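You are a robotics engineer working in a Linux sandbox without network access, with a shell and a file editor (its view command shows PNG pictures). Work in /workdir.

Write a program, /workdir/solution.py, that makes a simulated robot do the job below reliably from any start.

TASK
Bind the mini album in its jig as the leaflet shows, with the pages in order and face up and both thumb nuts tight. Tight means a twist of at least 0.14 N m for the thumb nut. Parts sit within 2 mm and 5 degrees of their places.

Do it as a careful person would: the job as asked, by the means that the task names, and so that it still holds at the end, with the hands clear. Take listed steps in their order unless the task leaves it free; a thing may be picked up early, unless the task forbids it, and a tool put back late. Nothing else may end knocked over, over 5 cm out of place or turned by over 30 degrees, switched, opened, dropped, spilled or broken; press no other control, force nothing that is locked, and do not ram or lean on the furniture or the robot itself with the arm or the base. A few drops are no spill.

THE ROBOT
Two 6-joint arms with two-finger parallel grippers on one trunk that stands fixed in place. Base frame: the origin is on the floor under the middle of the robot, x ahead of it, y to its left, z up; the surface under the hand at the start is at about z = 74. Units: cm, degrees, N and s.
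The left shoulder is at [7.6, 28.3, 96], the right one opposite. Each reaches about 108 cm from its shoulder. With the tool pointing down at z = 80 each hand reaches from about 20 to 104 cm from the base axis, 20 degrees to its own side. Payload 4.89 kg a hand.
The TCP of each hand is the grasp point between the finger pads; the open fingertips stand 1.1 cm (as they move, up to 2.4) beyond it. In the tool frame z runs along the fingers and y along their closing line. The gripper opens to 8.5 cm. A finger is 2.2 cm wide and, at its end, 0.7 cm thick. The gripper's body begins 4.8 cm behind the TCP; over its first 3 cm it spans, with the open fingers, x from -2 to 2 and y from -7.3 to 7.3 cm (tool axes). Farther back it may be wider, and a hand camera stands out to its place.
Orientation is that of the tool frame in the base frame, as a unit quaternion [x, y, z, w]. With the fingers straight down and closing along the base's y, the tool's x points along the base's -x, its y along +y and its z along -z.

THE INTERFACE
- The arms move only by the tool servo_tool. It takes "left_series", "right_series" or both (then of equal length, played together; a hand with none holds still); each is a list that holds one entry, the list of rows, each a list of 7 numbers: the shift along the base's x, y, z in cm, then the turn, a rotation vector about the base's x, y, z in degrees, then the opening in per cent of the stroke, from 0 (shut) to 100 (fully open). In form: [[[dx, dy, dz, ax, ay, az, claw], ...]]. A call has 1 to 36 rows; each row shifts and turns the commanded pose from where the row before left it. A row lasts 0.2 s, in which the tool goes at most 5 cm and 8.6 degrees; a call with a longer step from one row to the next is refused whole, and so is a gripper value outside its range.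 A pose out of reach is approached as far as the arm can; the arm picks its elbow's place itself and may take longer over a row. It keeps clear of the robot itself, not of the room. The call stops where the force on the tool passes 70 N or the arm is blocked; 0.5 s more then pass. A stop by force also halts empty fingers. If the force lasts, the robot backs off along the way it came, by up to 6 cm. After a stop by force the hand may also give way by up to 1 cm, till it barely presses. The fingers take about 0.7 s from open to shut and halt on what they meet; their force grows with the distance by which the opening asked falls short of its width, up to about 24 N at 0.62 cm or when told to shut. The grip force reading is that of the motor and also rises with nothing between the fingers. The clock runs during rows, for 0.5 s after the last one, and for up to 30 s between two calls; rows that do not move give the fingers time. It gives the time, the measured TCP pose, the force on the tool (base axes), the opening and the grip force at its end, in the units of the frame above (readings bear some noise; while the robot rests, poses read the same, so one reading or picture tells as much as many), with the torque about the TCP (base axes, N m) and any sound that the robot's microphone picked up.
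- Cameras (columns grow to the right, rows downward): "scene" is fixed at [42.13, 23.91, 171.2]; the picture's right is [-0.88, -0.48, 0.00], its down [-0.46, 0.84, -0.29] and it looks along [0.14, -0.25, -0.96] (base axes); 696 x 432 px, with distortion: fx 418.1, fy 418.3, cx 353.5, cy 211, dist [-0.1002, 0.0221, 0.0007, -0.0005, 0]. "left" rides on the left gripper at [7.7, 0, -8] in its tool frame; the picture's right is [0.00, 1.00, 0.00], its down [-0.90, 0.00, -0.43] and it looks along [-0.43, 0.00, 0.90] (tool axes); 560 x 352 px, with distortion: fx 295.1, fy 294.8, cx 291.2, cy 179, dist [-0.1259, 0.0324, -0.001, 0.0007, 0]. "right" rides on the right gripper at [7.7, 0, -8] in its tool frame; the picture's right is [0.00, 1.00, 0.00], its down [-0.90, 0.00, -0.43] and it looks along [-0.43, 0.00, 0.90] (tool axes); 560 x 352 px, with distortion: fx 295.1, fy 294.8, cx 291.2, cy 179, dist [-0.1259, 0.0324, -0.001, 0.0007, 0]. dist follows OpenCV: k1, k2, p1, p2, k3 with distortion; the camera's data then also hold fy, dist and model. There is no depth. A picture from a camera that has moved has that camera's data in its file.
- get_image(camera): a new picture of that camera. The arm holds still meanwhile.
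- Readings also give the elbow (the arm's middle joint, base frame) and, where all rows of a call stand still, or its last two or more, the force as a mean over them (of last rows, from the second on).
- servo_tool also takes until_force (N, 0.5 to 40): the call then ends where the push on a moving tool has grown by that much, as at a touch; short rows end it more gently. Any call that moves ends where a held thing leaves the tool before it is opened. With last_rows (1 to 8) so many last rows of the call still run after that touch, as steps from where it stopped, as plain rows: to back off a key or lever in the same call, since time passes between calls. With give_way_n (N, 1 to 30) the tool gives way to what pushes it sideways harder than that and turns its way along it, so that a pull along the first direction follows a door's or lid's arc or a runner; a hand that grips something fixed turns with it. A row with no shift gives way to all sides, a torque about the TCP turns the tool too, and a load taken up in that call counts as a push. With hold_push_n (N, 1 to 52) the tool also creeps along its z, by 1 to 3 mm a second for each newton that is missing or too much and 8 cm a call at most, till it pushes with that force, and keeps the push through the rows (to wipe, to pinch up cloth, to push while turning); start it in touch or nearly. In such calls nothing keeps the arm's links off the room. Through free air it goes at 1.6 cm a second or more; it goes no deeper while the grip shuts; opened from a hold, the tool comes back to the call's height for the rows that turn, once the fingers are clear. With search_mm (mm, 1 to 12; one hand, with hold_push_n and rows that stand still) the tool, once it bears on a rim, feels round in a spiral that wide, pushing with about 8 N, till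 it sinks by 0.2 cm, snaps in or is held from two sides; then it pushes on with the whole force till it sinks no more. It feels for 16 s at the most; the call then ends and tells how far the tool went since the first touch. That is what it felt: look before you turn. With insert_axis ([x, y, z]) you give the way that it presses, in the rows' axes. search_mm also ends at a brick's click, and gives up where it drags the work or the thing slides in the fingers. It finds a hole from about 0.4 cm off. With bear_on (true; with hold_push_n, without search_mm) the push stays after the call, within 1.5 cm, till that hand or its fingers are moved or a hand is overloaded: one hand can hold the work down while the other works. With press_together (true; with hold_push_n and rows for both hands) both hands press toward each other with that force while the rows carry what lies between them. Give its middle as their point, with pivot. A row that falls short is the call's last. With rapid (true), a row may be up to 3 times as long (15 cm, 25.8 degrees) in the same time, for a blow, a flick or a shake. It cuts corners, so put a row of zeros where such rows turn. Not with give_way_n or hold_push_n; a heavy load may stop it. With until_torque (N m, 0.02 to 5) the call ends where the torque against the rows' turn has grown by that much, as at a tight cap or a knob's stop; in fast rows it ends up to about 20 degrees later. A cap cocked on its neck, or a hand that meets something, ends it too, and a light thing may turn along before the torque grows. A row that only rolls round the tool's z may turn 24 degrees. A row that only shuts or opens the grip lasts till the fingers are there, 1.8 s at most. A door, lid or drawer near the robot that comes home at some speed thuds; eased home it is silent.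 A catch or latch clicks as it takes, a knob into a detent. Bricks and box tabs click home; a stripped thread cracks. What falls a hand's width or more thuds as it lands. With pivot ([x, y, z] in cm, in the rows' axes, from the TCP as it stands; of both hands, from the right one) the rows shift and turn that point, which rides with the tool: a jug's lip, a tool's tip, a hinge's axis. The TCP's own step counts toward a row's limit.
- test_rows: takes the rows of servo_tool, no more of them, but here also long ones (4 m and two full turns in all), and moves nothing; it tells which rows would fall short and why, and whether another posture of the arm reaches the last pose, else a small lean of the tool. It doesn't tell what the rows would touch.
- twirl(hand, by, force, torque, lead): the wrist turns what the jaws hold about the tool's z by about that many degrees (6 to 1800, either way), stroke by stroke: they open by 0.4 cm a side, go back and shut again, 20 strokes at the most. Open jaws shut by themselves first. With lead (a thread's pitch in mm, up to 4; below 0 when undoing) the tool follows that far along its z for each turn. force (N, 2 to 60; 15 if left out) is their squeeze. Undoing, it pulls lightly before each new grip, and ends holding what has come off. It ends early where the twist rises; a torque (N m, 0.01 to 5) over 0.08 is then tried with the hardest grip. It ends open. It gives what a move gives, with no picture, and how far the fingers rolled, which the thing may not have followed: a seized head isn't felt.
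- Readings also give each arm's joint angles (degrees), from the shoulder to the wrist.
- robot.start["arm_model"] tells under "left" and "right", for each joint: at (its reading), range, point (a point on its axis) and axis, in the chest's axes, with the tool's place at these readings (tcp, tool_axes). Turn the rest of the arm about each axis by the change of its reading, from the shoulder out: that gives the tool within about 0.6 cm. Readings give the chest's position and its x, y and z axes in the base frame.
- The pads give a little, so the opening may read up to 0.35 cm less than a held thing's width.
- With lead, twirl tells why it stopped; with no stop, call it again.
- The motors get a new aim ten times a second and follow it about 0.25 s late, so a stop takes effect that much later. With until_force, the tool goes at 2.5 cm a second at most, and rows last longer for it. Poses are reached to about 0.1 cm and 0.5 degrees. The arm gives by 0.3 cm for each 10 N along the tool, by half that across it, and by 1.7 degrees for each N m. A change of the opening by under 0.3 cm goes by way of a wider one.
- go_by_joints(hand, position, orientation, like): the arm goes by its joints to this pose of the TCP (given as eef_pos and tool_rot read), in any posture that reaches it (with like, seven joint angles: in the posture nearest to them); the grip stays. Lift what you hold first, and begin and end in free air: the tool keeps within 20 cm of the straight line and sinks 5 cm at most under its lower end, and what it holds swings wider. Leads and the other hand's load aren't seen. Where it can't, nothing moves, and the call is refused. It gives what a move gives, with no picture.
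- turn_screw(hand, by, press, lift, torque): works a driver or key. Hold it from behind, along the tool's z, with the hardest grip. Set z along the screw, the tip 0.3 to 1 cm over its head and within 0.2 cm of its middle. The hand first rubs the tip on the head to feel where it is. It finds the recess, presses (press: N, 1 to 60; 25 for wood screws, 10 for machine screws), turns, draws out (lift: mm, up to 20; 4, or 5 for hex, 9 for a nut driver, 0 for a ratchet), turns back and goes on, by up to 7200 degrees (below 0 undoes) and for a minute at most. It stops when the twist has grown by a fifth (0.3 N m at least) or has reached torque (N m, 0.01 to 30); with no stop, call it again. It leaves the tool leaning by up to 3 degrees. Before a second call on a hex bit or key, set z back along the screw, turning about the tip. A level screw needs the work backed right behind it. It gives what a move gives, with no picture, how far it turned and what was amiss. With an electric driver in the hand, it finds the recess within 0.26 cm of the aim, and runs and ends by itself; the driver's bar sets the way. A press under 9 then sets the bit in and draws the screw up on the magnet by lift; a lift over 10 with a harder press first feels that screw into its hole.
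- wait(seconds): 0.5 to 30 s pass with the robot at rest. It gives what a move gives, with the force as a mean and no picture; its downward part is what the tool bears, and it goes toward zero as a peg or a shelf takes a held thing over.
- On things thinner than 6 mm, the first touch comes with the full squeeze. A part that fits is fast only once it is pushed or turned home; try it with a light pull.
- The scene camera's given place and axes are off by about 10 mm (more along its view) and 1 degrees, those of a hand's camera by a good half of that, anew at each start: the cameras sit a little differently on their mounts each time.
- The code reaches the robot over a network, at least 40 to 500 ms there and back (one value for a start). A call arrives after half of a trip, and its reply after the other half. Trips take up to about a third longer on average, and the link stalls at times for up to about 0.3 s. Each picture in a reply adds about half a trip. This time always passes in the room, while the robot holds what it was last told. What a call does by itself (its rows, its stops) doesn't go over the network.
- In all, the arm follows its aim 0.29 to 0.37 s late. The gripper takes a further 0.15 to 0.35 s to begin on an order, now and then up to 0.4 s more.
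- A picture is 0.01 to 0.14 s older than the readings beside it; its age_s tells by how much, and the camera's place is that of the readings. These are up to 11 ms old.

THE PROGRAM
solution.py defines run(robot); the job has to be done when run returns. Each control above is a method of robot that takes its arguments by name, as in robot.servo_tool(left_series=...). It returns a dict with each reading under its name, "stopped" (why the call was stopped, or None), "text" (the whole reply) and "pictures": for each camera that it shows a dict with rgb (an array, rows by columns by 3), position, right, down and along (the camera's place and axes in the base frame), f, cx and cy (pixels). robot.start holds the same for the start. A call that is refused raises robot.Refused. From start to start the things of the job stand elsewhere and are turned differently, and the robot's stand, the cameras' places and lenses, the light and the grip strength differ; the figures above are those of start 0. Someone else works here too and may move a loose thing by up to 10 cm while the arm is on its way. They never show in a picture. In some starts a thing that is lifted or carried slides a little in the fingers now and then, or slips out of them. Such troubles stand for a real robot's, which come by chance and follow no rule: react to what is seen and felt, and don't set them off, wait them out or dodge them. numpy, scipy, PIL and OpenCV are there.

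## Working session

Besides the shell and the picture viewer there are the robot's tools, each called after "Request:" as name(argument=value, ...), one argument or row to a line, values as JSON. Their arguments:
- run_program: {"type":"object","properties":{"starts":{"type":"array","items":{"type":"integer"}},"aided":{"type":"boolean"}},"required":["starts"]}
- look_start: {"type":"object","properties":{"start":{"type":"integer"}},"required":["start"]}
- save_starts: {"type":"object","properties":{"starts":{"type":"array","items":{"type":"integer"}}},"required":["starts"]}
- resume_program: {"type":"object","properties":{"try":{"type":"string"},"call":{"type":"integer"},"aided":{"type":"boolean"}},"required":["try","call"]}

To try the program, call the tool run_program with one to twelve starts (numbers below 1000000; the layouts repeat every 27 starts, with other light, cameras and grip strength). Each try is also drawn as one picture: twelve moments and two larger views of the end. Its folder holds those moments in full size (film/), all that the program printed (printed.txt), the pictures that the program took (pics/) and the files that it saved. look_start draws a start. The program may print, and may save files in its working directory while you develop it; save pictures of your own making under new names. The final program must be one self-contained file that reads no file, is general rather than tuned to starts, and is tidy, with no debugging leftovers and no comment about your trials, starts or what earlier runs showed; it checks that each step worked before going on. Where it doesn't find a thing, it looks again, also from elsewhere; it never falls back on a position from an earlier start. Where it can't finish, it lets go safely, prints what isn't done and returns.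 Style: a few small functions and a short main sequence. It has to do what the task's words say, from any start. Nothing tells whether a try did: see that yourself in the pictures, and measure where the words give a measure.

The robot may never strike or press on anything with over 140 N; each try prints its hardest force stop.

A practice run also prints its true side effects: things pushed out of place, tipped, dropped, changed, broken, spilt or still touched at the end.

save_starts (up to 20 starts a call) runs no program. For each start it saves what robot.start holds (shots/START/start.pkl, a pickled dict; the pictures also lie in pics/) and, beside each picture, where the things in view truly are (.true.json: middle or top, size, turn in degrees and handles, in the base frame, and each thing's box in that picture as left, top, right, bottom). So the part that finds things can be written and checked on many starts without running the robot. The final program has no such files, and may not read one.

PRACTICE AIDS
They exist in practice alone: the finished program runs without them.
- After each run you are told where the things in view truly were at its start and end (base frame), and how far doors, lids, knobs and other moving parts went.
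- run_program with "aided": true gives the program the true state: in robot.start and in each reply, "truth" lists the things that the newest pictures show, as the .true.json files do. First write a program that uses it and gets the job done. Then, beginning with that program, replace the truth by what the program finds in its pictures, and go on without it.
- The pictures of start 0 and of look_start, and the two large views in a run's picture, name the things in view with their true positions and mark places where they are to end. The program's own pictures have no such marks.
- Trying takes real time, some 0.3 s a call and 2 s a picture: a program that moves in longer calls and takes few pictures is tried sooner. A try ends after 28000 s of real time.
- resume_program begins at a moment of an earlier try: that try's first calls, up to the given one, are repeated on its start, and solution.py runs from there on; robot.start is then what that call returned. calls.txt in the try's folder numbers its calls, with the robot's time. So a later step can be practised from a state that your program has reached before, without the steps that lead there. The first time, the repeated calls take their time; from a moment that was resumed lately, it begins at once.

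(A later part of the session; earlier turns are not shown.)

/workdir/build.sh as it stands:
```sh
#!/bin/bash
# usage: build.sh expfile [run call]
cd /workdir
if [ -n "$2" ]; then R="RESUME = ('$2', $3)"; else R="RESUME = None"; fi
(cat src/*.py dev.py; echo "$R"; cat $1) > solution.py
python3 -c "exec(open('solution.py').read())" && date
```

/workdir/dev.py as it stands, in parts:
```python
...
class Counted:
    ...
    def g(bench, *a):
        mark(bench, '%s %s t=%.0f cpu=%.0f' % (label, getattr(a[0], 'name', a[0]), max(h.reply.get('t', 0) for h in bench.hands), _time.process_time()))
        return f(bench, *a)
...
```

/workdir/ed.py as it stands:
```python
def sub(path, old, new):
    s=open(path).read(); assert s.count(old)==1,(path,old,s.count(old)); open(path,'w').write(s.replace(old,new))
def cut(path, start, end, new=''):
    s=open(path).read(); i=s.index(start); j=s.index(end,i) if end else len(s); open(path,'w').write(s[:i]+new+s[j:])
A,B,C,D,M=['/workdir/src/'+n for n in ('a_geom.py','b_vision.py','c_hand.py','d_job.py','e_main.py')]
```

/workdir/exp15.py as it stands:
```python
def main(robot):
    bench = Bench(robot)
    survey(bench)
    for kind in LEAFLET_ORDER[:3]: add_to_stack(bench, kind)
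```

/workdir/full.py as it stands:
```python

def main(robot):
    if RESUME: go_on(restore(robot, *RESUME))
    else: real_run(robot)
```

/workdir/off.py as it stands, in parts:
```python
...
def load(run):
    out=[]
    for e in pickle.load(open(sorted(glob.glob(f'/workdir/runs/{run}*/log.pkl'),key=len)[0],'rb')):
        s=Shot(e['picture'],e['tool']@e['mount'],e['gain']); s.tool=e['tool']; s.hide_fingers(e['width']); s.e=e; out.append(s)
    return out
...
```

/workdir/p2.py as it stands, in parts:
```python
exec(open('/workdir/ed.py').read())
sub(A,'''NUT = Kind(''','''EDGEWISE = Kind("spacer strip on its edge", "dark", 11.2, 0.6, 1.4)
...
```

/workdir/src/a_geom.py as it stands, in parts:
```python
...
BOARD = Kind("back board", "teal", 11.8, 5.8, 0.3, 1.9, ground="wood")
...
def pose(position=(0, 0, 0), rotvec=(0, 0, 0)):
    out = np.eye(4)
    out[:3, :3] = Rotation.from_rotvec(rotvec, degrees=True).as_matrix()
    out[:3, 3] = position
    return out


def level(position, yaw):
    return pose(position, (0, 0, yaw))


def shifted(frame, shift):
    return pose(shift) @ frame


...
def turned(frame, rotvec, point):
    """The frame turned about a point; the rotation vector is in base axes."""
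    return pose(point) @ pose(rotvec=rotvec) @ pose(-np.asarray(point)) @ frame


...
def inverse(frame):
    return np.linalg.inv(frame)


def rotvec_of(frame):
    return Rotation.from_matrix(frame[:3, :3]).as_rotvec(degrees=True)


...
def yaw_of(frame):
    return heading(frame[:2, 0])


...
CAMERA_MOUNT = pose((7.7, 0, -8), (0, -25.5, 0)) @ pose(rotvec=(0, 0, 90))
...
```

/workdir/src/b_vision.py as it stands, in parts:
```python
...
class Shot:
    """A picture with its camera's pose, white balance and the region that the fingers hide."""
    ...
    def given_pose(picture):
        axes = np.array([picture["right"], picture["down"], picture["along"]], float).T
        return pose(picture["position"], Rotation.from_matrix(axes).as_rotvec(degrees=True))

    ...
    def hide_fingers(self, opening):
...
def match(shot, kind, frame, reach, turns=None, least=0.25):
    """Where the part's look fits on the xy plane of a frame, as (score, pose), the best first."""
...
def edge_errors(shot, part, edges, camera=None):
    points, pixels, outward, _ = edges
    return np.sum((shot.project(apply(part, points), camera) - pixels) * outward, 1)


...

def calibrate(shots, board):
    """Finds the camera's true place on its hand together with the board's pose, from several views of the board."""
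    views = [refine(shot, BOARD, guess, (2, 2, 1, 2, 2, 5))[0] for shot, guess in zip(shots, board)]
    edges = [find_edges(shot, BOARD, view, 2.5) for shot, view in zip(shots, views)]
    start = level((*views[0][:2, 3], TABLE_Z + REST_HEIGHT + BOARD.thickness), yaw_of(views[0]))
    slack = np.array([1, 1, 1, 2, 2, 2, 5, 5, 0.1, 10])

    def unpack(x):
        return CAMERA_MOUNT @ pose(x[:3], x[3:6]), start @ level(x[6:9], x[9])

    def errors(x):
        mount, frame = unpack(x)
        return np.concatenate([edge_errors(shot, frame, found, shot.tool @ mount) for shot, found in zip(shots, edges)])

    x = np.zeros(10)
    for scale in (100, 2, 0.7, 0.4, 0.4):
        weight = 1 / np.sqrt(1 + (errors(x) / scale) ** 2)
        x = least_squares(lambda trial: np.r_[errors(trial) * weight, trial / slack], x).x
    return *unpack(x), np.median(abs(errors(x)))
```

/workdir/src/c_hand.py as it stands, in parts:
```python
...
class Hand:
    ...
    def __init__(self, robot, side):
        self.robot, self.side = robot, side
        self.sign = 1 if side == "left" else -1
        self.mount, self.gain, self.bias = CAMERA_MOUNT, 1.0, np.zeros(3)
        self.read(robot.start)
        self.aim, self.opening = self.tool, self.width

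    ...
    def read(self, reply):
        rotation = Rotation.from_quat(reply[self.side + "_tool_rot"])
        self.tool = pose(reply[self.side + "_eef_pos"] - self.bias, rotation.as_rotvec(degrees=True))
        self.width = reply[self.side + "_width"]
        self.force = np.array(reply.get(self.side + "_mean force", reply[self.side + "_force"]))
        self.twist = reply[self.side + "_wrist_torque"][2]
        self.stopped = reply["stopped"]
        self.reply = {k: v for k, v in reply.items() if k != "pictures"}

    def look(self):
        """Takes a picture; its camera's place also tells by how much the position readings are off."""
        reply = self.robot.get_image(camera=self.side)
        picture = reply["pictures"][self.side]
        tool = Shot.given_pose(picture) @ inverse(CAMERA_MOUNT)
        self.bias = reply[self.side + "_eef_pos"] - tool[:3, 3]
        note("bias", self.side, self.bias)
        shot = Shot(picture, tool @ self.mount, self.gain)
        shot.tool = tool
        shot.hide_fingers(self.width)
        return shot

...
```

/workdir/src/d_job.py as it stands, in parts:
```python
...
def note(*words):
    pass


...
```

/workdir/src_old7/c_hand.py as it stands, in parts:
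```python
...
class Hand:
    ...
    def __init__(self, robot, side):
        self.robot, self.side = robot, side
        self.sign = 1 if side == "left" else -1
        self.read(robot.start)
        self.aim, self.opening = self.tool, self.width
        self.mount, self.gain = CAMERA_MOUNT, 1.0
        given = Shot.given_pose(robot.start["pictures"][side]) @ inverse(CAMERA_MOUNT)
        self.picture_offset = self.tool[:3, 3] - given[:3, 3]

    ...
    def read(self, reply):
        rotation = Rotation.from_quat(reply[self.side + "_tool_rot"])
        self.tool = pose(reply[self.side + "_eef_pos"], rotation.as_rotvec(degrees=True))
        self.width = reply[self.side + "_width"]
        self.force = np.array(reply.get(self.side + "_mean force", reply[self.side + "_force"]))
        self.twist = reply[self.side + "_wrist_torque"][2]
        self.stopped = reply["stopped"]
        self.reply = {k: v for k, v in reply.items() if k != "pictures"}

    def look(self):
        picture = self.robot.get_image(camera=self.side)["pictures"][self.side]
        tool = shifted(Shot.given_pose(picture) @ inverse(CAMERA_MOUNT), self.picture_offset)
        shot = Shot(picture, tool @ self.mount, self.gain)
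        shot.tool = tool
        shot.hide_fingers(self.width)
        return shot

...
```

Request:
run_program(
  starts=[57,59],
  aided=true,
)

```text
start 57: the program ran to its end; ended at 6 s after 4 calls; force stops 0; side effects: none; picture: runs/053_start57/film.png
truly, at the start (base frame, cm): album page middle [66.3, -25.1, 75.4], turned -108.0 degrees; spacer strip middle [92.9, 20.5, 75.3], turned -94.0 degrees; album page middle [85.7, 21.0, 75.4], turned -94.0 degrees; spacer strip middle [83.0, -30.5, 75.3], turned -108.0 degrees; album page middle [68.9, 22.3, 75.4], turned -94.0 degrees; spacer strip middle [88.1, -32.1, 75.3], turned -108.0 degrees; album page middle [77.3, 21.7, 75.3], turned -94.0 degrees; album cover middle [74.9, -27.9, 75.3], turned -108.0 degrees; thumb nut middle [82.0, 10.4, 74.7], turned 80.0 degrees; thumb nut middle [82.1, -14.4, 74.7], turned 72.0 degrees; ribbed rest middle [76.8, -28.5, 74.6], turned -108.0 degrees; album back board middle [76.1, -2.0, 76.8], turned -90.0 degrees
truly, at the end (base frame, cm): album page middle [66.3, -25.1, 75.4], turned -108.0 degrees; spacer strip middle [92.9, 20.5, 75.3], turned -94.0 degrees; album page middle [85.7, 21.0, 75.4], turned -94.0 degrees; spacer strip middle [83.0, -30.5, 75.3], turned -108.0 degrees; album page middle [68.9, 22.3, 75.4], turned -94.0 degrees; spacer strip middle [88.1, -32.1, 75.3], turned -108.0 degrees; album page middle [77.3, 21.7, 75.3], turned -94.0 degrees; album cover middle [74.9, -27.9, 75.3], turned -108.0 degrees; thumb nut middle [82.0, 10.4, 74.7], turned 80.0 degrees; thumb nut middle [82.1, -14.4, 74.7], turned 72.0 degrees; album back board middle [76.1, -2.0, 76.8], turned -90.0 degrees; ribbed rest middle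 [80.2, 21.4, 74.6], turned -94.0 degrees; leaflet middle [109.3, 4.2, 87.1], turned -86.0 degrees; ribbed rest middle [76.8, -28.5, 74.6], turned -108.0 degrees; clock tower middle [66.7, -69.0, 76.0], turned -90.0 degrees; house roof middle [78.7, -65.5, 77.9], turned -90.0 degrees
Traceback (most recent call last):
  File "solution.py", line 1632, in run
    try: main(Counted(robot))
         ~~~~^^^^^^^^^^^^^^^^
  File "solution.py", line 1639, in main
    survey(bench)
    ~~~~~~^^^^^^^
  File "solution.py", line 853, in survey
    measure_jig(bench, hand)
    ~~~~~~~~~~~^^^^^^^^^^^^^
  File "solution.py", line 800, in measure_jig
    shot = hand.look()
  File "solution.py", line 1565, in _look2
    s = _look(self)
  File "solution.py", line 557, in look
    self.bias = reply[self.side + "_eef_pos"] - tool[:3, 3]
                ~~~~~^^^^^^^^^^^^^^^^^^^^^^^^
KeyError: 'left_eef_pos'

start 59: the program ran to its end; ended at 6 s after 4 calls; force stops 0; side effects: none; picture: runs/053_start59/film.png
truly, at the start (base frame, cm): album page middle [72.3, -26.6, 75.4], turned -87.0 degrees; spacer strip middle [90.9, 29.5, 75.3], turned -71.0 degrees; album page middle [84.0, 27.2, 75.4], turned -71.0 degrees; spacer strip middle [89.7, -25.8, 75.3], turned -87.0 degrees; album page middle [68.1, 21.8, 75.4], turned -71.0 degrees; spacer strip middle [95.0, -25.5, 75.3], turned -87.0 degrees; album page middle [76.0, 24.5, 75.3], turned -71.0 degrees; album cover middle [81.3, -26.2, 75.3], turned -87.0 degrees; thumb nut middle [76.7, -15.6, 74.7], turned 103.0 degrees; thumb nut middle [94.9, -0.2, 74.7], turned 160.0 degrees; ribbed rest middle [78.8, 25.4, 74.6], turned -71.0 degrees; ribbed rest middle [83.3, -26.1, 74.6], turned -87.0 degrees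; album back board middle [81.1, -2.0, 76.8], turned -90.0 degrees
truly, at the end (base frame, cm): album page middle [72.3, -26.6, 75.4], turned -87.0 degrees; spacer strip middle [90.9, 29.5, 75.3], turned -71.0 degrees; album page middle [84.0, 27.2, 75.4], turned -71.0 degrees; spacer strip middle [89.7, -25.8, 75.3], turned -87.0 degrees; album page middle [68.1, 21.8, 75.4], turned -71.0 degrees; spacer strip middle [95.0, -25.5, 75.3], turned -87.0 degrees; album page middle [76.0, 24.5, 75.3], turned -71.0 degrees; album cover middle [81.3, -26.2, 75.3], turned -87.0 degrees; thumb nut middle [76.7, -15.6, 74.7], turned 103.0 degrees; thumb nut middle [94.9, -0.2, 74.7], turned 160.0 degrees; album back board middle [81.1, -2.0, 76.8], turned -90.0 degrees; ribbed rest middle [78.8, 25.4, 74.6], turned -71.0 degrees; leaflet middle [116.7, -9.7, 87.1], turned -91.0 degrees; ribbed rest middle [83.3, -26.1, 74.6], turned -87.0 degrees; clock tower middle [71.7, -69.0, 76.0], turned -90.0 degrees
Traceback (most recent call last):
  File "solution.py", line 1632, in run
    try: main(Counted(robot))
         ~~~~^^^^^^^^^^^^^^^^
  File "solution.py", line 1639, in main
    survey(bench)
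    ~~~~~~^^^^^^^
  File "solution.py", line 853, in survey
    measure_jig(bench, hand)
    ~~~~~~~~~~~^^^^^^^^^^^^^
  File "solution.py", line 800, in measure_jig
    shot = hand.look()
  File "solution.py", line 1565, in _look2
    s = _look(self)
  File "solution.py", line 557, in look
    self.bias = reply[self.side + "_eef_pos"] - tool[:3, 3]
                ~~~~~^^^^^^^^^^^^^^^^^^^^^^^^
KeyError: 'left_eef_pos'
```

```bash
cd /workdir && python3 t13.py 052; for s in 57 59; do grep "^mount" runs/052_start$s/notes.txt; grep "^bias l" runs/052_start$s/notes.txt | cut -c10- | tr '\n' ' '; echo;  grep "^bias r" runs/052_start$s/notes.txt | cut -c11- | tr '\n' ' '; echo; grep -E "^(held|work_down)" runs/052_start$s/notes.txt | cut -c1-56; done
```

```text
0
0 0.05 0 [0 0 0 0 0 0]
0.05 0.1 0 [0 0 0 0 0 0]
0.1 0.15 0 [0 0 0 0 0 0]
0.15 0.2 0 [0 0 0 0 0 0]
0.2 0.3 0 [0 0 0 0 0 0]
0.3 9 0 [0 0 0 0 0 0]



grep: runs/052_start57/notes.txt: No such file or directory
grep: runs/052_start57/notes.txt: No such file or directory
grep: runs/052_start57/notes.txt: No such file or directory
grep: runs/052_start57/notes.txt: No such file or directory
grep: runs/052_start59/notes.txt: No such file or directory
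grep: runs/052_start59/notes.txt: No such file or directory
grep: runs/052_start59/notes.txt: No such file or directory
grep: runs/052_start59/notes.txt: No such file or directory
```

```bash
cd /workdir && python3 - <<'E'
exec(open('/workdir/ed.py').read())
sub(C, '''        reply = self.robot.get_image(camera=self.side)
        picture = reply["pictures"][self.side]
        tool = Shot.given_pose(picture) @ inverse(CAMERA_MOUNT)
        self.bias = reply[self.side + "_eef_pos"] - tool[:3, 3]
        note("bias", self.side, self.bias)
''', '''        picture = self.robot.get_image(camera=self.side)["pictures"][self.side]
        tool = Shot.given_pose(picture) @ inverse(CAMERA_MOUNT)
        self.offsets.append(self.position - tool[:3, 3])
        note("bias", self.side, self.offsets[-1])
''')
sub(C, "self.mount, self.gain, self.bias = CAMERA_MOUNT, 1.0, np.zeros(3)", "self.mount, self.gain, self.offsets = CAMERA_MOUNT, 1.0, [np.zeros(3)]")
sub(C, '''        self.tool = pose(reply[self.side + "_eef_pos"] - self.bias, rotation''', '''        self.position = np.array(reply[self.side + "_eef_pos"])
        self.tool = pose(self.position - np.median(self.offsets[-5:], 0), rotation''')
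E
./build.sh exp15.py
```

```text
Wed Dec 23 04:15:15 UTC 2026
```

Request:
run_program(
  starts=[57,59],
  aided=true,
)

```text
start 57: the program ran to its end; ended at 174 s after 104 calls; force stops 0; side effects: none; picture: runs/054_start57/film.png
truly, at the start (base frame, cm): album page middle [66.3, -25.1, 75.4], turned -108.0 degrees; spacer strip middle [92.9, 20.5, 75.3], turned -94.0 degrees; album page middle [85.7, 21.0, 75.4], turned -94.0 degrees; spacer strip middle [83.0, -30.5, 75.3], turned -108.0 degrees; album page middle [68.9, 22.3, 75.4], turned -94.0 degrees; spacer strip middle [88.1, -32.1, 75.3], turned -108.0 degrees; album page middle [77.3, 21.7, 75.3], turned -94.0 degrees; album cover middle [74.9, -27.9, 75.3], turned -108.0 degrees; thumb nut middle [82.0, 10.4, 74.7], turned 80.0 degrees; thumb nut middle [82.1, -14.4, 74.7], turned 72.0 degrees; ribbed rest middle [76.8, -28.5, 74.6], turned -108.0 degrees; album back board middle [76.1, -2.0, 76.8], turned -90.0 degrees
truly, at the end (base frame, cm): album page middle [76.1, -2.1, 75.7], turned -90.0 degrees; album page middle [76.1, -2.1, 76.2], turned -90.0 degrees; spacer strip middle [83.0, -30.5, 75.3], turned -108.0 degrees; album page middle [68.9, 22.3, 75.4], turned -94.0 degrees; spacer strip middle [88.1, -32.1, 75.3], turned -108.0 degrees; album page middle [77.3, 21.7, 75.3], turned -94.0 degrees; album cover middle [74.9, -27.9, 75.3], turned -108.0 degrees; thumb nut middle [82.0, 10.4, 74.7], turned 80.0 degrees; thumb nut middle [82.1, -14.4, 74.7], turned 72.0 degrees; album back board middle [76.1, -2.0, 76.8], turned -90.0 degrees; ribbed rest middle [80.2, 21.4, 74.6], turned -94.0 degrees; ribbed rest middle [76.8, -28.5, 74.6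], turned -108.0 degrees; leaflet middle [109.3, 4.2, 87.1], turned -86.0 degrees; clock tower middle [66.7, -69.0, 76.0], turned -90.0 degrees; house roof middle [78.7, -65.5, 77.9], turned -90.0 degrees

start 59: the program ran to its end; ended at 177 s after 102 calls; force stops 0; side effects: none; picture: runs/054_start59/film.png
truly, at the start (base frame, cm): album page middle [72.3, -26.6, 75.4], turned -87.0 degrees; spacer strip middle [90.9, 29.5, 75.3], turned -71.0 degrees; album page middle [84.0, 27.2, 75.4], turned -71.0 degrees; spacer strip middle [89.7, -25.8, 75.3], turned -87.0 degrees; album page middle [68.1, 21.8, 75.4], turned -71.0 degrees; spacer strip middle [95.0, -25.5, 75.3], turned -87.0 degrees; album page middle [76.0, 24.5, 75.3], turned -71.0 degrees; album cover middle [81.3, -26.2, 75.3], turned -87.0 degrees; thumb nut middle [76.7, -15.6, 74.7], turned 103.0 degrees; thumb nut middle [94.9, -0.2, 74.7], turned 160.0 degrees; ribbed rest middle [78.8, 25.4, 74.6], turned -71.0 degrees; ribbed rest middle [83.3, -26.1, 74.6], turned -87.0 degrees; album back board middle [81.1, -2.0, 76.8], turned -90.0 degrees
truly, at the end (base frame, cm): album page middle [81.2, -2.0, 75.7], turned -90.0 degrees; spacer strip middle [90.9, 29.5, 75.3], turned -71.0 degrees; album page middle [81.2, -2.0, 76.2], turned -90.0 degrees; spacer strip middle [89.7, -25.8, 75.3], turned -87.0 degrees; album page middle [68.1, 21.8, 75.4], turned -71.0 degrees; album page middle [76.0, 24.5, 75.3], turned -71.0 degrees; album cover middle [81.3, -26.2, 75.3], turned -87.0 degrees; thumb nut middle [76.7, -15.6, 74.7], turned 103.0 degrees; thumb nut middle [94.9, -0.2, 74.7], turned 160.0 degrees; album back board middle [81.1, -2.0,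 76.8], turned -90.0 degrees; ribbed rest middle [83.3, -26.1, 74.6], turned -87.0 degrees; ribbed rest middle [78.8, 25.4, 74.6], turned -71.0 degrees; leaflet middle [116.7, -9.7, 87.1], turned -91.0 degrees; clock tower middle [71.7, -69.0, 76.0], turned -90.0 degrees
```

```bash
cd /workdir && for s in 57 59; do f=runs/054_start$s/notes.txt; grep "^mount" $f; grep "^bias l" $f | cut -c10- | tr '\n' ' '; echo;  grep "^bias r" $f | cut -c11- | tr '\n' ' '; echo; grep -E "^(held|work_down)" $f | cut -c1-56; done
```

```text
mount left [-0.08  0.84 -1.02] [-1.23 -0.38 -0.6 ] [76.11 -2.19 75.53 | -90.0 t0.0] 0.12
mount right [ 0.46 -0.15  0.06] [0.03 0.18 0.15] [76.02 -2.03 75.56 | -90.0 t0.0] 0.1
 [0.24 0.15 0.04]  [0.15 0.18 0.11]  [0.06 0.32 0.05]  [0.19 0.18 0.03]  [0.15 0.18 0.1 ]  [0.11 0.09 0.11]  [ 0.   -0.01 -0.02]  [ 0.01 -0.01  0.07]  [0.17 0.16 0.06]  [0.14 0.13 0.05]  [0.02 0.02 0.03]  [0.03 0.01 0.06]  [0.14 0.2  0.09]  [0.01 0.   0.07]  [ 0.01 -0.    0.06]  [0.15 0.18 0.11] 
 [ 0.07  0.01 -0.08]  [ 0.08  0.   -0.05]  [ 0.11  0.03 -0.05]  [ 0.07  0.03 -0.05]  [ 0.07  0.   -0.06]  [ 0.08  0.05 -0.07]  [ 0.1   0.03 -0.05]  [ 0.08  0.01 -0.08]  [ 0.07  0.01 -0.08]  [ 0.09  0.03 -0.09]  [ 0.08  0.02 -0.07]  [ 0.08  0.02 -0.04]  [ 0.09  0.03 -0.09] 
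held [0.06 0.1  0.07] [ 0.42  0.06 -0.05] 0.92 [0.12 0.0
work_down 1.49 [76.11 -1.97 79.18] F [-0.3 -0.2 -0.4] w 
work_down -0.01 [76.04 -1.96 77.68] F [0.9 2.4 2. ] w 5.
held [ 0.03 -0.04 -0.06] [-0.13 -0.22 -0.1 ] 0.8 [-0.07 
work_down 0.83 [78.03 -2.26 79.35] F [-0.5  0.4  0.7] w 
work_down -0.03 [77.96 -2.17 78.49] F [ 0.7 -1.  -0.2] w
held [-0.03  0.05  0.06] [ 0.18 -0.38  0.05] 0.92 [-0.03
work_down 0.85 [76.12 -2.05 78.97] F [ 1.4 -3.   0.3] w 
work_down 0.86 [76.08 -2.1  78.98] F [ 1.3 -0.6  1.7] w 
work_down 0.06 [76.09 -2.25 78.18] F [ 1.1  0.8 -0.7] w 
mount left [-0.3   0.94  0.89] [-0.43 -0.14  0.16] [81.05 -2.15 75.52 | -90.0 t0.0] 0.08
mount right [0.18 0.26 0.65] [-0.4  -0.06 -0.1 ] [81.03 -1.99 75.50 | -90.1 t0.0] 0.08
 [0.27 0.13 0.03]  [0.25 0.11 0.08]  [0.16 0.31 0.09]  [0.29 0.13 0.06]  [0.26 0.12 0.1 ]  [ 0.16 -0.03  0.15]  [ 0.05 -0.1   0.01]  [ 0.02 -0.09  0.1 ]  [0.28 0.13 0.13]  [0.27 0.12 0.08]  [ 0.11 -0.06  0.09]  [ 0.05 -0.04  0.13]  [0.24 0.11 0.11] 
 [ 0.09 -0.02 -0.04]  [ 0.07  0.03 -0.04]  [ 0.1   0.   -0.06]  [ 0.07 -0.03 -0.03]  [ 0.06 -0.01 -0.01]  [ 0.1  -0.01 -0.04]  [ 0.07 -0.04 -0.09]  [ 0.06 -0.01 -0.04]  [ 0.08 -0.01 -0.06]  [ 0.03 -0.01 -0.07]  [ 0.1  -0.01 -0.04]  [ 0.05  0.   -0.03]  [ 0.07 -0.01 -0.04]  [ 0.07 -0.02 -0.04]  [ 0.08 -0.02 -0.05]  [ 0.04  0.01 -0.07] 
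held [0.06 0.01 0.06] [ 0.08  0.04 -0.19] 0.9 [0.09 0.  
work_down 0.03 [81.09 -1.89 77.63] F [0.  0.7 0.3] w 5.2
held [-0.02  0.04 -0.07] [-0.05  0.36  0.05] 0.83 [-0.07
work_down -0.08 [82.96 -2.14 78.4 ] F [ 0.2 -0.9  0. ] w
held [-0.02 -0.02  0.06] [ 0.34 -0.32 -0.36] 0.92 [ 0.04
work_down 1.79 [81.17 -2.22 79.94] F [ 0.1 -0.7  0.9] w 
work_down -0.11 [81.11 -2.22 78.04] F [-0.4  0.9 -0.4] w
```

```bash
cd /workdir && python3 - <<'E'
exec(open('/workdir/ed.py').read())
sub(C, '''        """Takes a picture; its camera's place also tells by how much the position readings are off."""
        picture = self.robot.get_image(camera=self.side)["pictures"][self.side]
        tool = Shot.given_pose(picture) @ inverse(CAMERA_MOUNT)
        self.offsets.append(self.position - tool[:3, 3])
        note("bias", self.side, self.offsets[-1])
        shot = Shot(picture, tool @ self.mount, self.gain)
        shot.tool = tool
''', '''        shot = Shot(self.robot.get_image(camera=self.side)["pictures"][self.side], self.tool @ self.mount, self.gain)
        shot.tool = self.tool
''')
sub(C, "self.mount, self.gain, self.offsets = CAMERA_MOUNT, 1.0, [np.zeros(3)]", "self.mount, self.gain = CAMERA_MOUNT, 1.0")
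sub(C, '''        self.position = np.array(reply[self.side + "_eef_pos"])
        self.tool = pose(self.position - np.median(self.offsets[-5:], 0), rotation''', '''        self.tool = pose(reply[self.side + "_eef_pos"], rotation''')
E
./build.sh exp15.py
cat > t17.py <<'E'
import pickle,glob,re,sys
exec(''.join(open(f).read() for f in sorted(glob.glob('/workdir/src/*.py'))))
np.set_printoptions(precision=2,suppress=True,linewidth=200)
def mk(e,tool):
    s=Shot(e['picture'], tool@CAMERA_MOUNT, gain); s.tool=tool; s.hide_fingers(e['width']); return s
for r in sorted(glob.glob('runs/'+sys.argv[1]+'*')):
    L=pickle.load(open(r+'/log.pkl','rb'))
    t=[t for e in L for t in e['truth'] if 'board' in t['name']][0]; B=level((*t['centre'][:2],75.5),-90)
    for side in ('left','right'):
        E=[e for e in L if e['who']=='measure_jig' and e['side']==side]; gain=E[-1]['gain']
        G=[Shot.given_pose(e['picture'])@inverse(CAMERA_MOUNT) for e in E]
        rot=np.array([rotvec_of(g@inverse(e['tool'])) for g,e in zip(G,E)])
        print(r[-7:],side,'rot diff',rot.mean(0),rot.std(0))
        for name,tools in (('pic',G),('read',[e['tool'] for e in E]),('mix',[shifted(g,(e['tool']-g)[:3,3]) for g,e in zip(G,E)])):
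            S=[mk(e,t) for e,t in zip(E,tools)]
            m,b,err=calibrate(S,[match(s,BOARD,level(B[:3,3],0),6,least=0.4)[0][1] for s in S])
            m=inverse(CAMERA_MOUNT)@m
            print('   ',name,m[:3,3],rotvec_of(m),b[:3,3]-B[:3,3],round(yaw_of(b)%180,2),round(err,2))
E
```

```text
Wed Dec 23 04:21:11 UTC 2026
```

Request:
run_program(
  starts=[57,59,3],
  aided=true,
)

```text
start 57: the program ran to its end; ended at 180 s after 109 calls; force stops 0; side effects: none; picture: runs/055_start57/film.png
truly, at the start (base frame, cm): album page middle [66.3, -25.1, 75.4], turned -108.0 degrees; spacer strip middle [92.9, 20.5, 75.3], turned -94.0 degrees; album page middle [85.7, 21.0, 75.4], turned -94.0 degrees; spacer strip middle [83.0, -30.5, 75.3], turned -108.0 degrees; album page middle [68.9, 22.3, 75.4], turned -94.0 degrees; spacer strip middle [88.1, -32.1, 75.3], turned -108.0 degrees; album page middle [77.3, 21.7, 75.3], turned -94.0 degrees; album cover middle [74.9, -27.9, 75.3], turned -108.0 degrees; thumb nut middle [82.0, 10.4, 74.7], turned 80.0 degrees; thumb nut middle [82.1, -14.4, 74.7], turned 72.0 degrees; ribbed rest middle [76.8, -28.5, 74.6], turned -108.0 degrees; album back board middle [76.1, -2.0, 76.8], turned -90.0 degrees
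truly, at the end (base frame, cm): album page middle [76.2, -2.0, 75.7], turned -90.0 degrees; album page middle [76.2, -2.1, 76.2], turned -90.0 degrees; spacer strip middle [83.0, -30.5, 75.3], turned -108.0 degrees; album page middle [68.9, 22.3, 75.4], turned -94.0 degrees; spacer strip middle [88.1, -32.1, 75.3], turned -108.0 degrees; album page middle [77.3, 21.7, 75.3], turned -94.0 degrees; album cover middle [74.9, -27.9, 75.3], turned -108.0 degrees; thumb nut middle [82.0, 10.4, 74.7], turned 80.0 degrees; thumb nut middle [82.1, -14.4, 74.7], turned 72.0 degrees; album back board middle [76.1, -2.0, 76.8], turned -90.0 degrees; ribbed rest middle [80.2, 21.4, 74.6], turned -94.0 degrees; ribbed rest middle [76.8, -28.5, 74.6], turned -108.0 degrees; leaflet middle [109.3, 4.2, 87.1], turned -86.0 degrees; clock tower middle [66.7, -69.0, 76.0], turned -90.0 degrees; house roof middle [78.7, -65.5, 77.9], turned -90.0 degrees

start 59: the program ran to its end; ended at 169 s after 98 calls; force stops 0; side effects: none; picture: runs/055_start59/film.png
truly, at the start (base frame, cm): album page middle [72.3, -26.6, 75.4], turned -87.0 degrees; spacer strip middle [90.9, 29.5, 75.3], turned -71.0 degrees; album page middle [84.0, 27.2, 75.4], turned -71.0 degrees; spacer strip middle [89.7, -25.8, 75.3], turned -87.0 degrees; album page middle [68.1, 21.8, 75.4], turned -71.0 degrees; spacer strip middle [95.0, -25.5, 75.3], turned -87.0 degrees; album page middle [76.0, 24.5, 75.3], turned -71.0 degrees; album cover middle [81.3, -26.2, 75.3], turned -87.0 degrees; thumb nut middle [76.7, -15.6, 74.7], turned 103.0 degrees; thumb nut middle [94.9, -0.2, 74.7], turned 160.0 degrees; ribbed rest middle [78.8, 25.4, 74.6], turned -71.0 degrees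; ribbed rest middle [83.3, -26.1, 74.6], turned -87.0 degrees; album back board middle [81.1, -2.0, 76.8], turned -90.0 degrees
truly, at the end (base frame, cm): album page middle [81.2, -2.0, 75.7], turned -90.0 degrees; spacer strip middle [90.9, 29.5, 75.3], turned -71.0 degrees; album page middle [81.2, -2.1, 76.2], turned -90.0 degrees; spacer strip middle [89.7, -25.8, 75.3], turned -87.0 degrees; album page middle [68.1, 21.8, 75.4], turned -71.0 degrees; album page middle [76.0, 24.5, 75.3], turned -71.0 degrees; album cover middle [81.3, -26.2, 75.3], turned -87.0 degrees; thumb nut middle [76.7, -15.6, 74.7], turned 103.0 degrees; thumb nut middle [94.9, -0.2, 74.7], turned 160.0 degrees; album back board middle [81.1, -2.1, 76.8], turned -90.0 degrees; ribbed rest middle [83.3, -26.1, 74.6], turned -87.0 degrees; ribbed rest middle [78.8, 25.4, 74.6], turned -71.0 degrees; leaflet middle [116.7, -9.7, 87.1], turned -91.0 degrees; clock tower middle [71.7, -69.0, 76.0], turned -90.0 degrees

start 3: the program ran to its end; ended at 169 s after 109 calls; force stops 0; side effects: none; picture: runs/055_start3/film.png
truly, at the start (base frame, cm): album page middle [66.3, -25.1, 75.4], turned -108.0 degrees; spacer strip middle [92.9, 20.5, 75.3], turned -94.0 degrees; album page middle [85.7, 21.0, 75.4], turned -94.0 degrees; spacer strip middle [83.0, -30.5, 75.3], turned -108.0 degrees; album page middle [68.9, 22.3, 75.4], turned -94.0 degrees; spacer strip middle [88.1, -32.1, 75.3], turned -108.0 degrees; album page middle [77.3, 21.7, 75.3], turned -94.0 degrees; album cover middle [74.9, -27.9, 75.3], turned -108.0 degrees; thumb nut middle [82.0, 10.4, 74.7], turned 80.0 degrees; thumb nut middle [82.1, -14.4, 74.7], turned 72.0 degrees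; ribbed rest middle [76.8, -28.5, 74.6], turned -108.0 degrees; ribbed rest middle [80.2, 21.4, 74.6], turned -94.0 degrees; album back board middle [76.1, -2.0, 76.8], turned -90.0 degrees
truly, at the end (base frame, cm): album page middle [76.2, -2.1, 75.7], turned -90.0 degrees; album page middle [76.1, -2.1, 76.2], turned -90.0 degrees; spacer strip middle [83.0, -30.5, 75.3], turned -108.0 degrees; album page middle [68.9, 22.3, 75.4], turned -94.0 degrees; spacer strip middle [88.1, -32.1, 75.3], turned -108.0 degrees; album page middle [77.3, 21.7, 75.3], turned -94.0 degrees; album cover middle [74.9, -27.9, 75.3], turned -108.0 degrees; thumb nut middle [82.0, 10.4, 74.7], turned 80.0 degrees; thumb nut middle [82.1, -14.4, 74.7], turned 72.0 degrees; album back board middle [76.1, -2.1, 76.8], turned -90.0 degrees; ribbed rest middle [80.2, 21.4, 74.6], turned -94.0 degrees; ribbed rest middle [76.8, -28.5, 74.6], turned -108.0 degrees; leaflet middle [109.3, 4.2, 87.1], turned -86.0 degrees; clock tower middle [66.7, -69.0, 76.0], turned -90.0 degrees; house roof middle [78.7, -65.5, 77.9], turned -90.0 degrees
```

```bash
cd /workdir && python3 t17.py 055;  for f in runs/055*/notes.txt; do grep -E "^(held|work_down)" $f | cut -c1-56; done
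```

```text
_start3 left rot diff [-0.15 -0.06 -0.02] [0.06 0.04 0.04]
    pic [-0.28 -0.14  1.02] [-0.44  0.06  0.35] [ 0.18 -0.09  0.05] 89.87 0.12
    read [-0.24 -0.2   1.03] [-0.6  -0.02  0.14] [-0.02 -0.01  0.03] 90.05 0.13
    mix [-0.28 -0.19  1.04] [-0.58  0.1   0.21] [-0.01 -0.04  0.02] 90.02 0.12
_start3 right rot diff [-0.15 -0.01 -0.03] [0.04 0.04 0.04]
    pic [-0.05  0.07 -0.43] [ 0.37 -0.41 -0.32] [ 0.04 -0.15  0.01] 89.98 0.13
    read [-0.02 -0.01 -0.48] [ 0.14 -0.46 -0.3 ] [ 0.    0.01 -0.01] 89.95 0.16
    mix [-0.05  0.02 -0.45] [ 0.21 -0.38 -0.32] [ 0.01 -0.02 -0.04] 89.97 0.16
start57 left rot diff [-0.02 -0.02 -0.01] [0.04 0.06 0.07]
    pic [-0.09  0.82 -1.03] [-1.25 -0.39 -0.6 ] [-0.01 -0.18  0.04] 90.01 0.09
    read [-0.05  0.7  -1.03] [-1.12 -0.5  -0.71] [ 0.01 -0.02  0.03] 90.08 0.15
    mix [-0.1   0.68 -1.01] [-1.13 -0.34 -0.71] [ 0.01 -0.02 -0.  ] 90.12 0.1
start57 right rot diff [ 0.01 -0.02 -0.01] [0.03 0.05 0.03]
    pic [ 0.49 -0.14  0.02] [0.06 0.13 0.19] [-0.09 -0.02  0.07] 89.91 0.08
    read [ 0.4  -0.45  0.05] [-0.77  0.36 -0.14] [-0.01 -0.    0.02] 90.31 0.15
    mix [ 0.4  -0.43  0.04] [-0.74  0.39 -0.13] [-0.01  0.01  0.04] 90.28 0.16
start59 left rot diff [-0.05 -0.04  0.07] [0.05 0.05 0.03]
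    pic [-0.3   0.93  0.9 ] [-0.47 -0.15  0.09] [-0.05 -0.15  0.02] 90.0 0.1
    read [-0.29  0.64  0.88] [-0.59 -0.16  0.07] [-0.01 -0.03  0.  ] 89.95 0.16
    mix [-0.28  0.71  0.86] [-0.43 -0.19  0.12] [-0.   -0.04  0.03] 89.97 0.14
start59 right rot diff [-0.03 -0.03  0.04] [0.03 0.06 0.05]
    pic [0.17 0.32 0.63] [-0.28 -0.08 -0.15] [-0.07 -0.    0.03] 89.92 0.12
    read [0.16 0.26 0.65] [-0.36 -0.08 -0.05] [ 0.01 -0.02 -0.05] 89.78 0.13
    mix [0.16 0.28 0.65] [-0.33 -0.06 -0.09] [ 0.01 -0.02 -0.05] 89.87 0.09
held [0.08 0.02 0.05] [-0.05  0.25  0.19] 0.9 [0.23 0.  
work_down 0.04 [76.13 -1.79 77.63] F [ 0.9 -0.1  0.5] w 
held [ 0.03  0.09 -0.1 ] [ 0.48 -0.67 -0.1 ] 0.84 [-0.06
work_down 1.05 [78.05 -1.93 79.58] F [-0.2 -0.3  0.3] w 
work_down 0.04 [77.93 -1.91 78.57] F [ 0.3 -0.2  0.3] w 
held [-0.16  0.01  0.05] [ 2.55 -0.28 -0.03] 0.78 [ 0.03
work_down 1.37 [76.36 -2.09 79.62] F [-0.1 -0.5 -1.1] w 
work_down 1.13 [76.06 -2.04 79.38] F [ 3.4 -0.5  0.9] w 
work_down -0.05 [76.18 -2.06 78.2 ] F [2.3 2.7 1. ] w 5.
held [0.1  0.18 0.  ] [0.35 0.9  0.88] 0.87 [0.14 0.   1
work_down 2.57 [76.15 -1.75 80.22] F [ 0.3 -0.3  0. ] w 
work_down 1.58 [76.21 -1.84 79.23] F [-0.3 -0.6  0.8] w 
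work_down 0.44 [76.17 -1.88 78.09] F [ 0.9 -1.6 -0.1] w 
work_down 0.09 [76.15 -1.87 77.74] F [ 0.2 -1.4  0.7] w 
held [ 0.02  0.07 -0.09] [ 0.06 -0.59  0.06] 0.78 [0.02 
work_down 0.94 [78.07 -2.01 79.47] F [-0.9  0.1  1. ] w 
work_down 0.87 [77.94 -1.97 79.4 ] F [1.3 0.4 0.2] w 1.4
work_down 0.04 [78.03 -1.98 78.57] F [-0.6 -1.2 -0.6] w 
held [-0.07  0.13  0.03] [ 0.31 -0.34  0.15] 0.92 [-0.  
work_down -0.14 [76.22 -2.1  77.98] F [0.4 1.6 0.2] w 5.
held [0.03 0.01 0.06] [-0.12  0.11  0.1 ] 0.9 [ 0.04 -0.
work_down 0.08 [81.13 -1.9  77.62] F [0.2 0.1 0.3] w 5.2
held [ 0.   -0.01 -0.08] [ 0.22  0.27 -0.4 ] 0.84 [-0.02
work_down 0.04 [82.97 -2.05 78.48] F [-0.2  0.5  0.5] w 
held [-0.04 -0.07  0.09] [ 0.34 -0.31  0.04] 0.9 [ 0.11 
work_down 0.98 [81.18 -2.17 79.08] F [-0.7  0.2  1.4] w 
work_down 0.03 [81.15 -2.2  78.13] F [ 0.2  0.2 -0.3] w 
```

```bash
cd /workdir && python3 - <<'E'
exec(open('/workdir/ed.py').read())
sub(B, '''def calibrate(shots, board):''', '''def steadied_tools(shots):
    """The tool's poses at the shots, less the noise: the camera's given poses are steadier, but need to be offset."""
    given = [Shot.given_pose(shot.picture) @ inverse(CAMERA_MOUNT) for shot in shots]
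    turn = np.mean([rotvec_of(shot.tool @ inverse(tool)) for shot, tool in zip(shots, given)], 0)
    terms = np.vstack([np.c_[np.eye(3), tool[:3, :3]] for tool in given])
    gaps = np.concatenate([(shot.tool - tool)[:3, 3] for shot, tool in zip(shots, given)])
    offsets = (terms @ np.linalg.lstsq(terms, gaps, rcond=None)[0]).reshape(-1, 3)
    return [shifted(turned(tool, turn, tool[:3, 3]), offset) for tool, offset in zip(given, offsets)]


def calibrate(shots, board):''')
sub(B, '''    slack = np.array([1, 1, 1, 2, 2, 2, 5, 5, 0.1, 10])
''', '''    tools, slack = steadied_tools(shots), np.array([1, 1, 1, 2, 2, 2, 5, 5, 0.1, 10])
''')
sub(B, '''        return np.concatenate([edge_errors(shot, frame, found, shot.tool @ mount) for shot, found in zip(shots, edges)])''',
'''        return np.concatenate([edge_errors(shot, frame, found, tool @ mount) for shot, found, tool in zip(shots, edges, tools)])''')
E
sed -i "s/for name,tools in .*:$/for name,tools in (('steady',[e['tool'] for e in E]),):/" t17.py; python3 t17.py 055 | grep -v diff
```

```text
    steady [-0.25 -0.11  0.98] [-0.44 -0.04  0.31] [-0.02 -0.03  0.08] 89.89 0.12
    steady [-0.    0.05 -0.45] [ 0.32 -0.53 -0.34] [ 0.   -0.   -0.03] 89.99 0.12
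    steady [-0.08  0.65 -1.01] [-1.22 -0.4  -0.61] [ 0.   -0.01 -0.  ] 90.02 0.1
    steady [ 0.47 -0.14  0.  ] [0.04 0.13 0.21] [ 0.01 -0.    0.06] 89.91 0.08
    steady [-0.28  0.68  0.92] [-0.48 -0.17  0.01] [-0.   -0.02 -0.02] 90.0 0.1
    steady [0.18 0.29 0.64] [-0.32 -0.1  -0.19] [ 0.   -0.02 -0.04] 89.92 0.12
```

```bash
cd /workdir && ./build.sh full.py
```

```text
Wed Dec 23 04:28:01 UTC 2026
```

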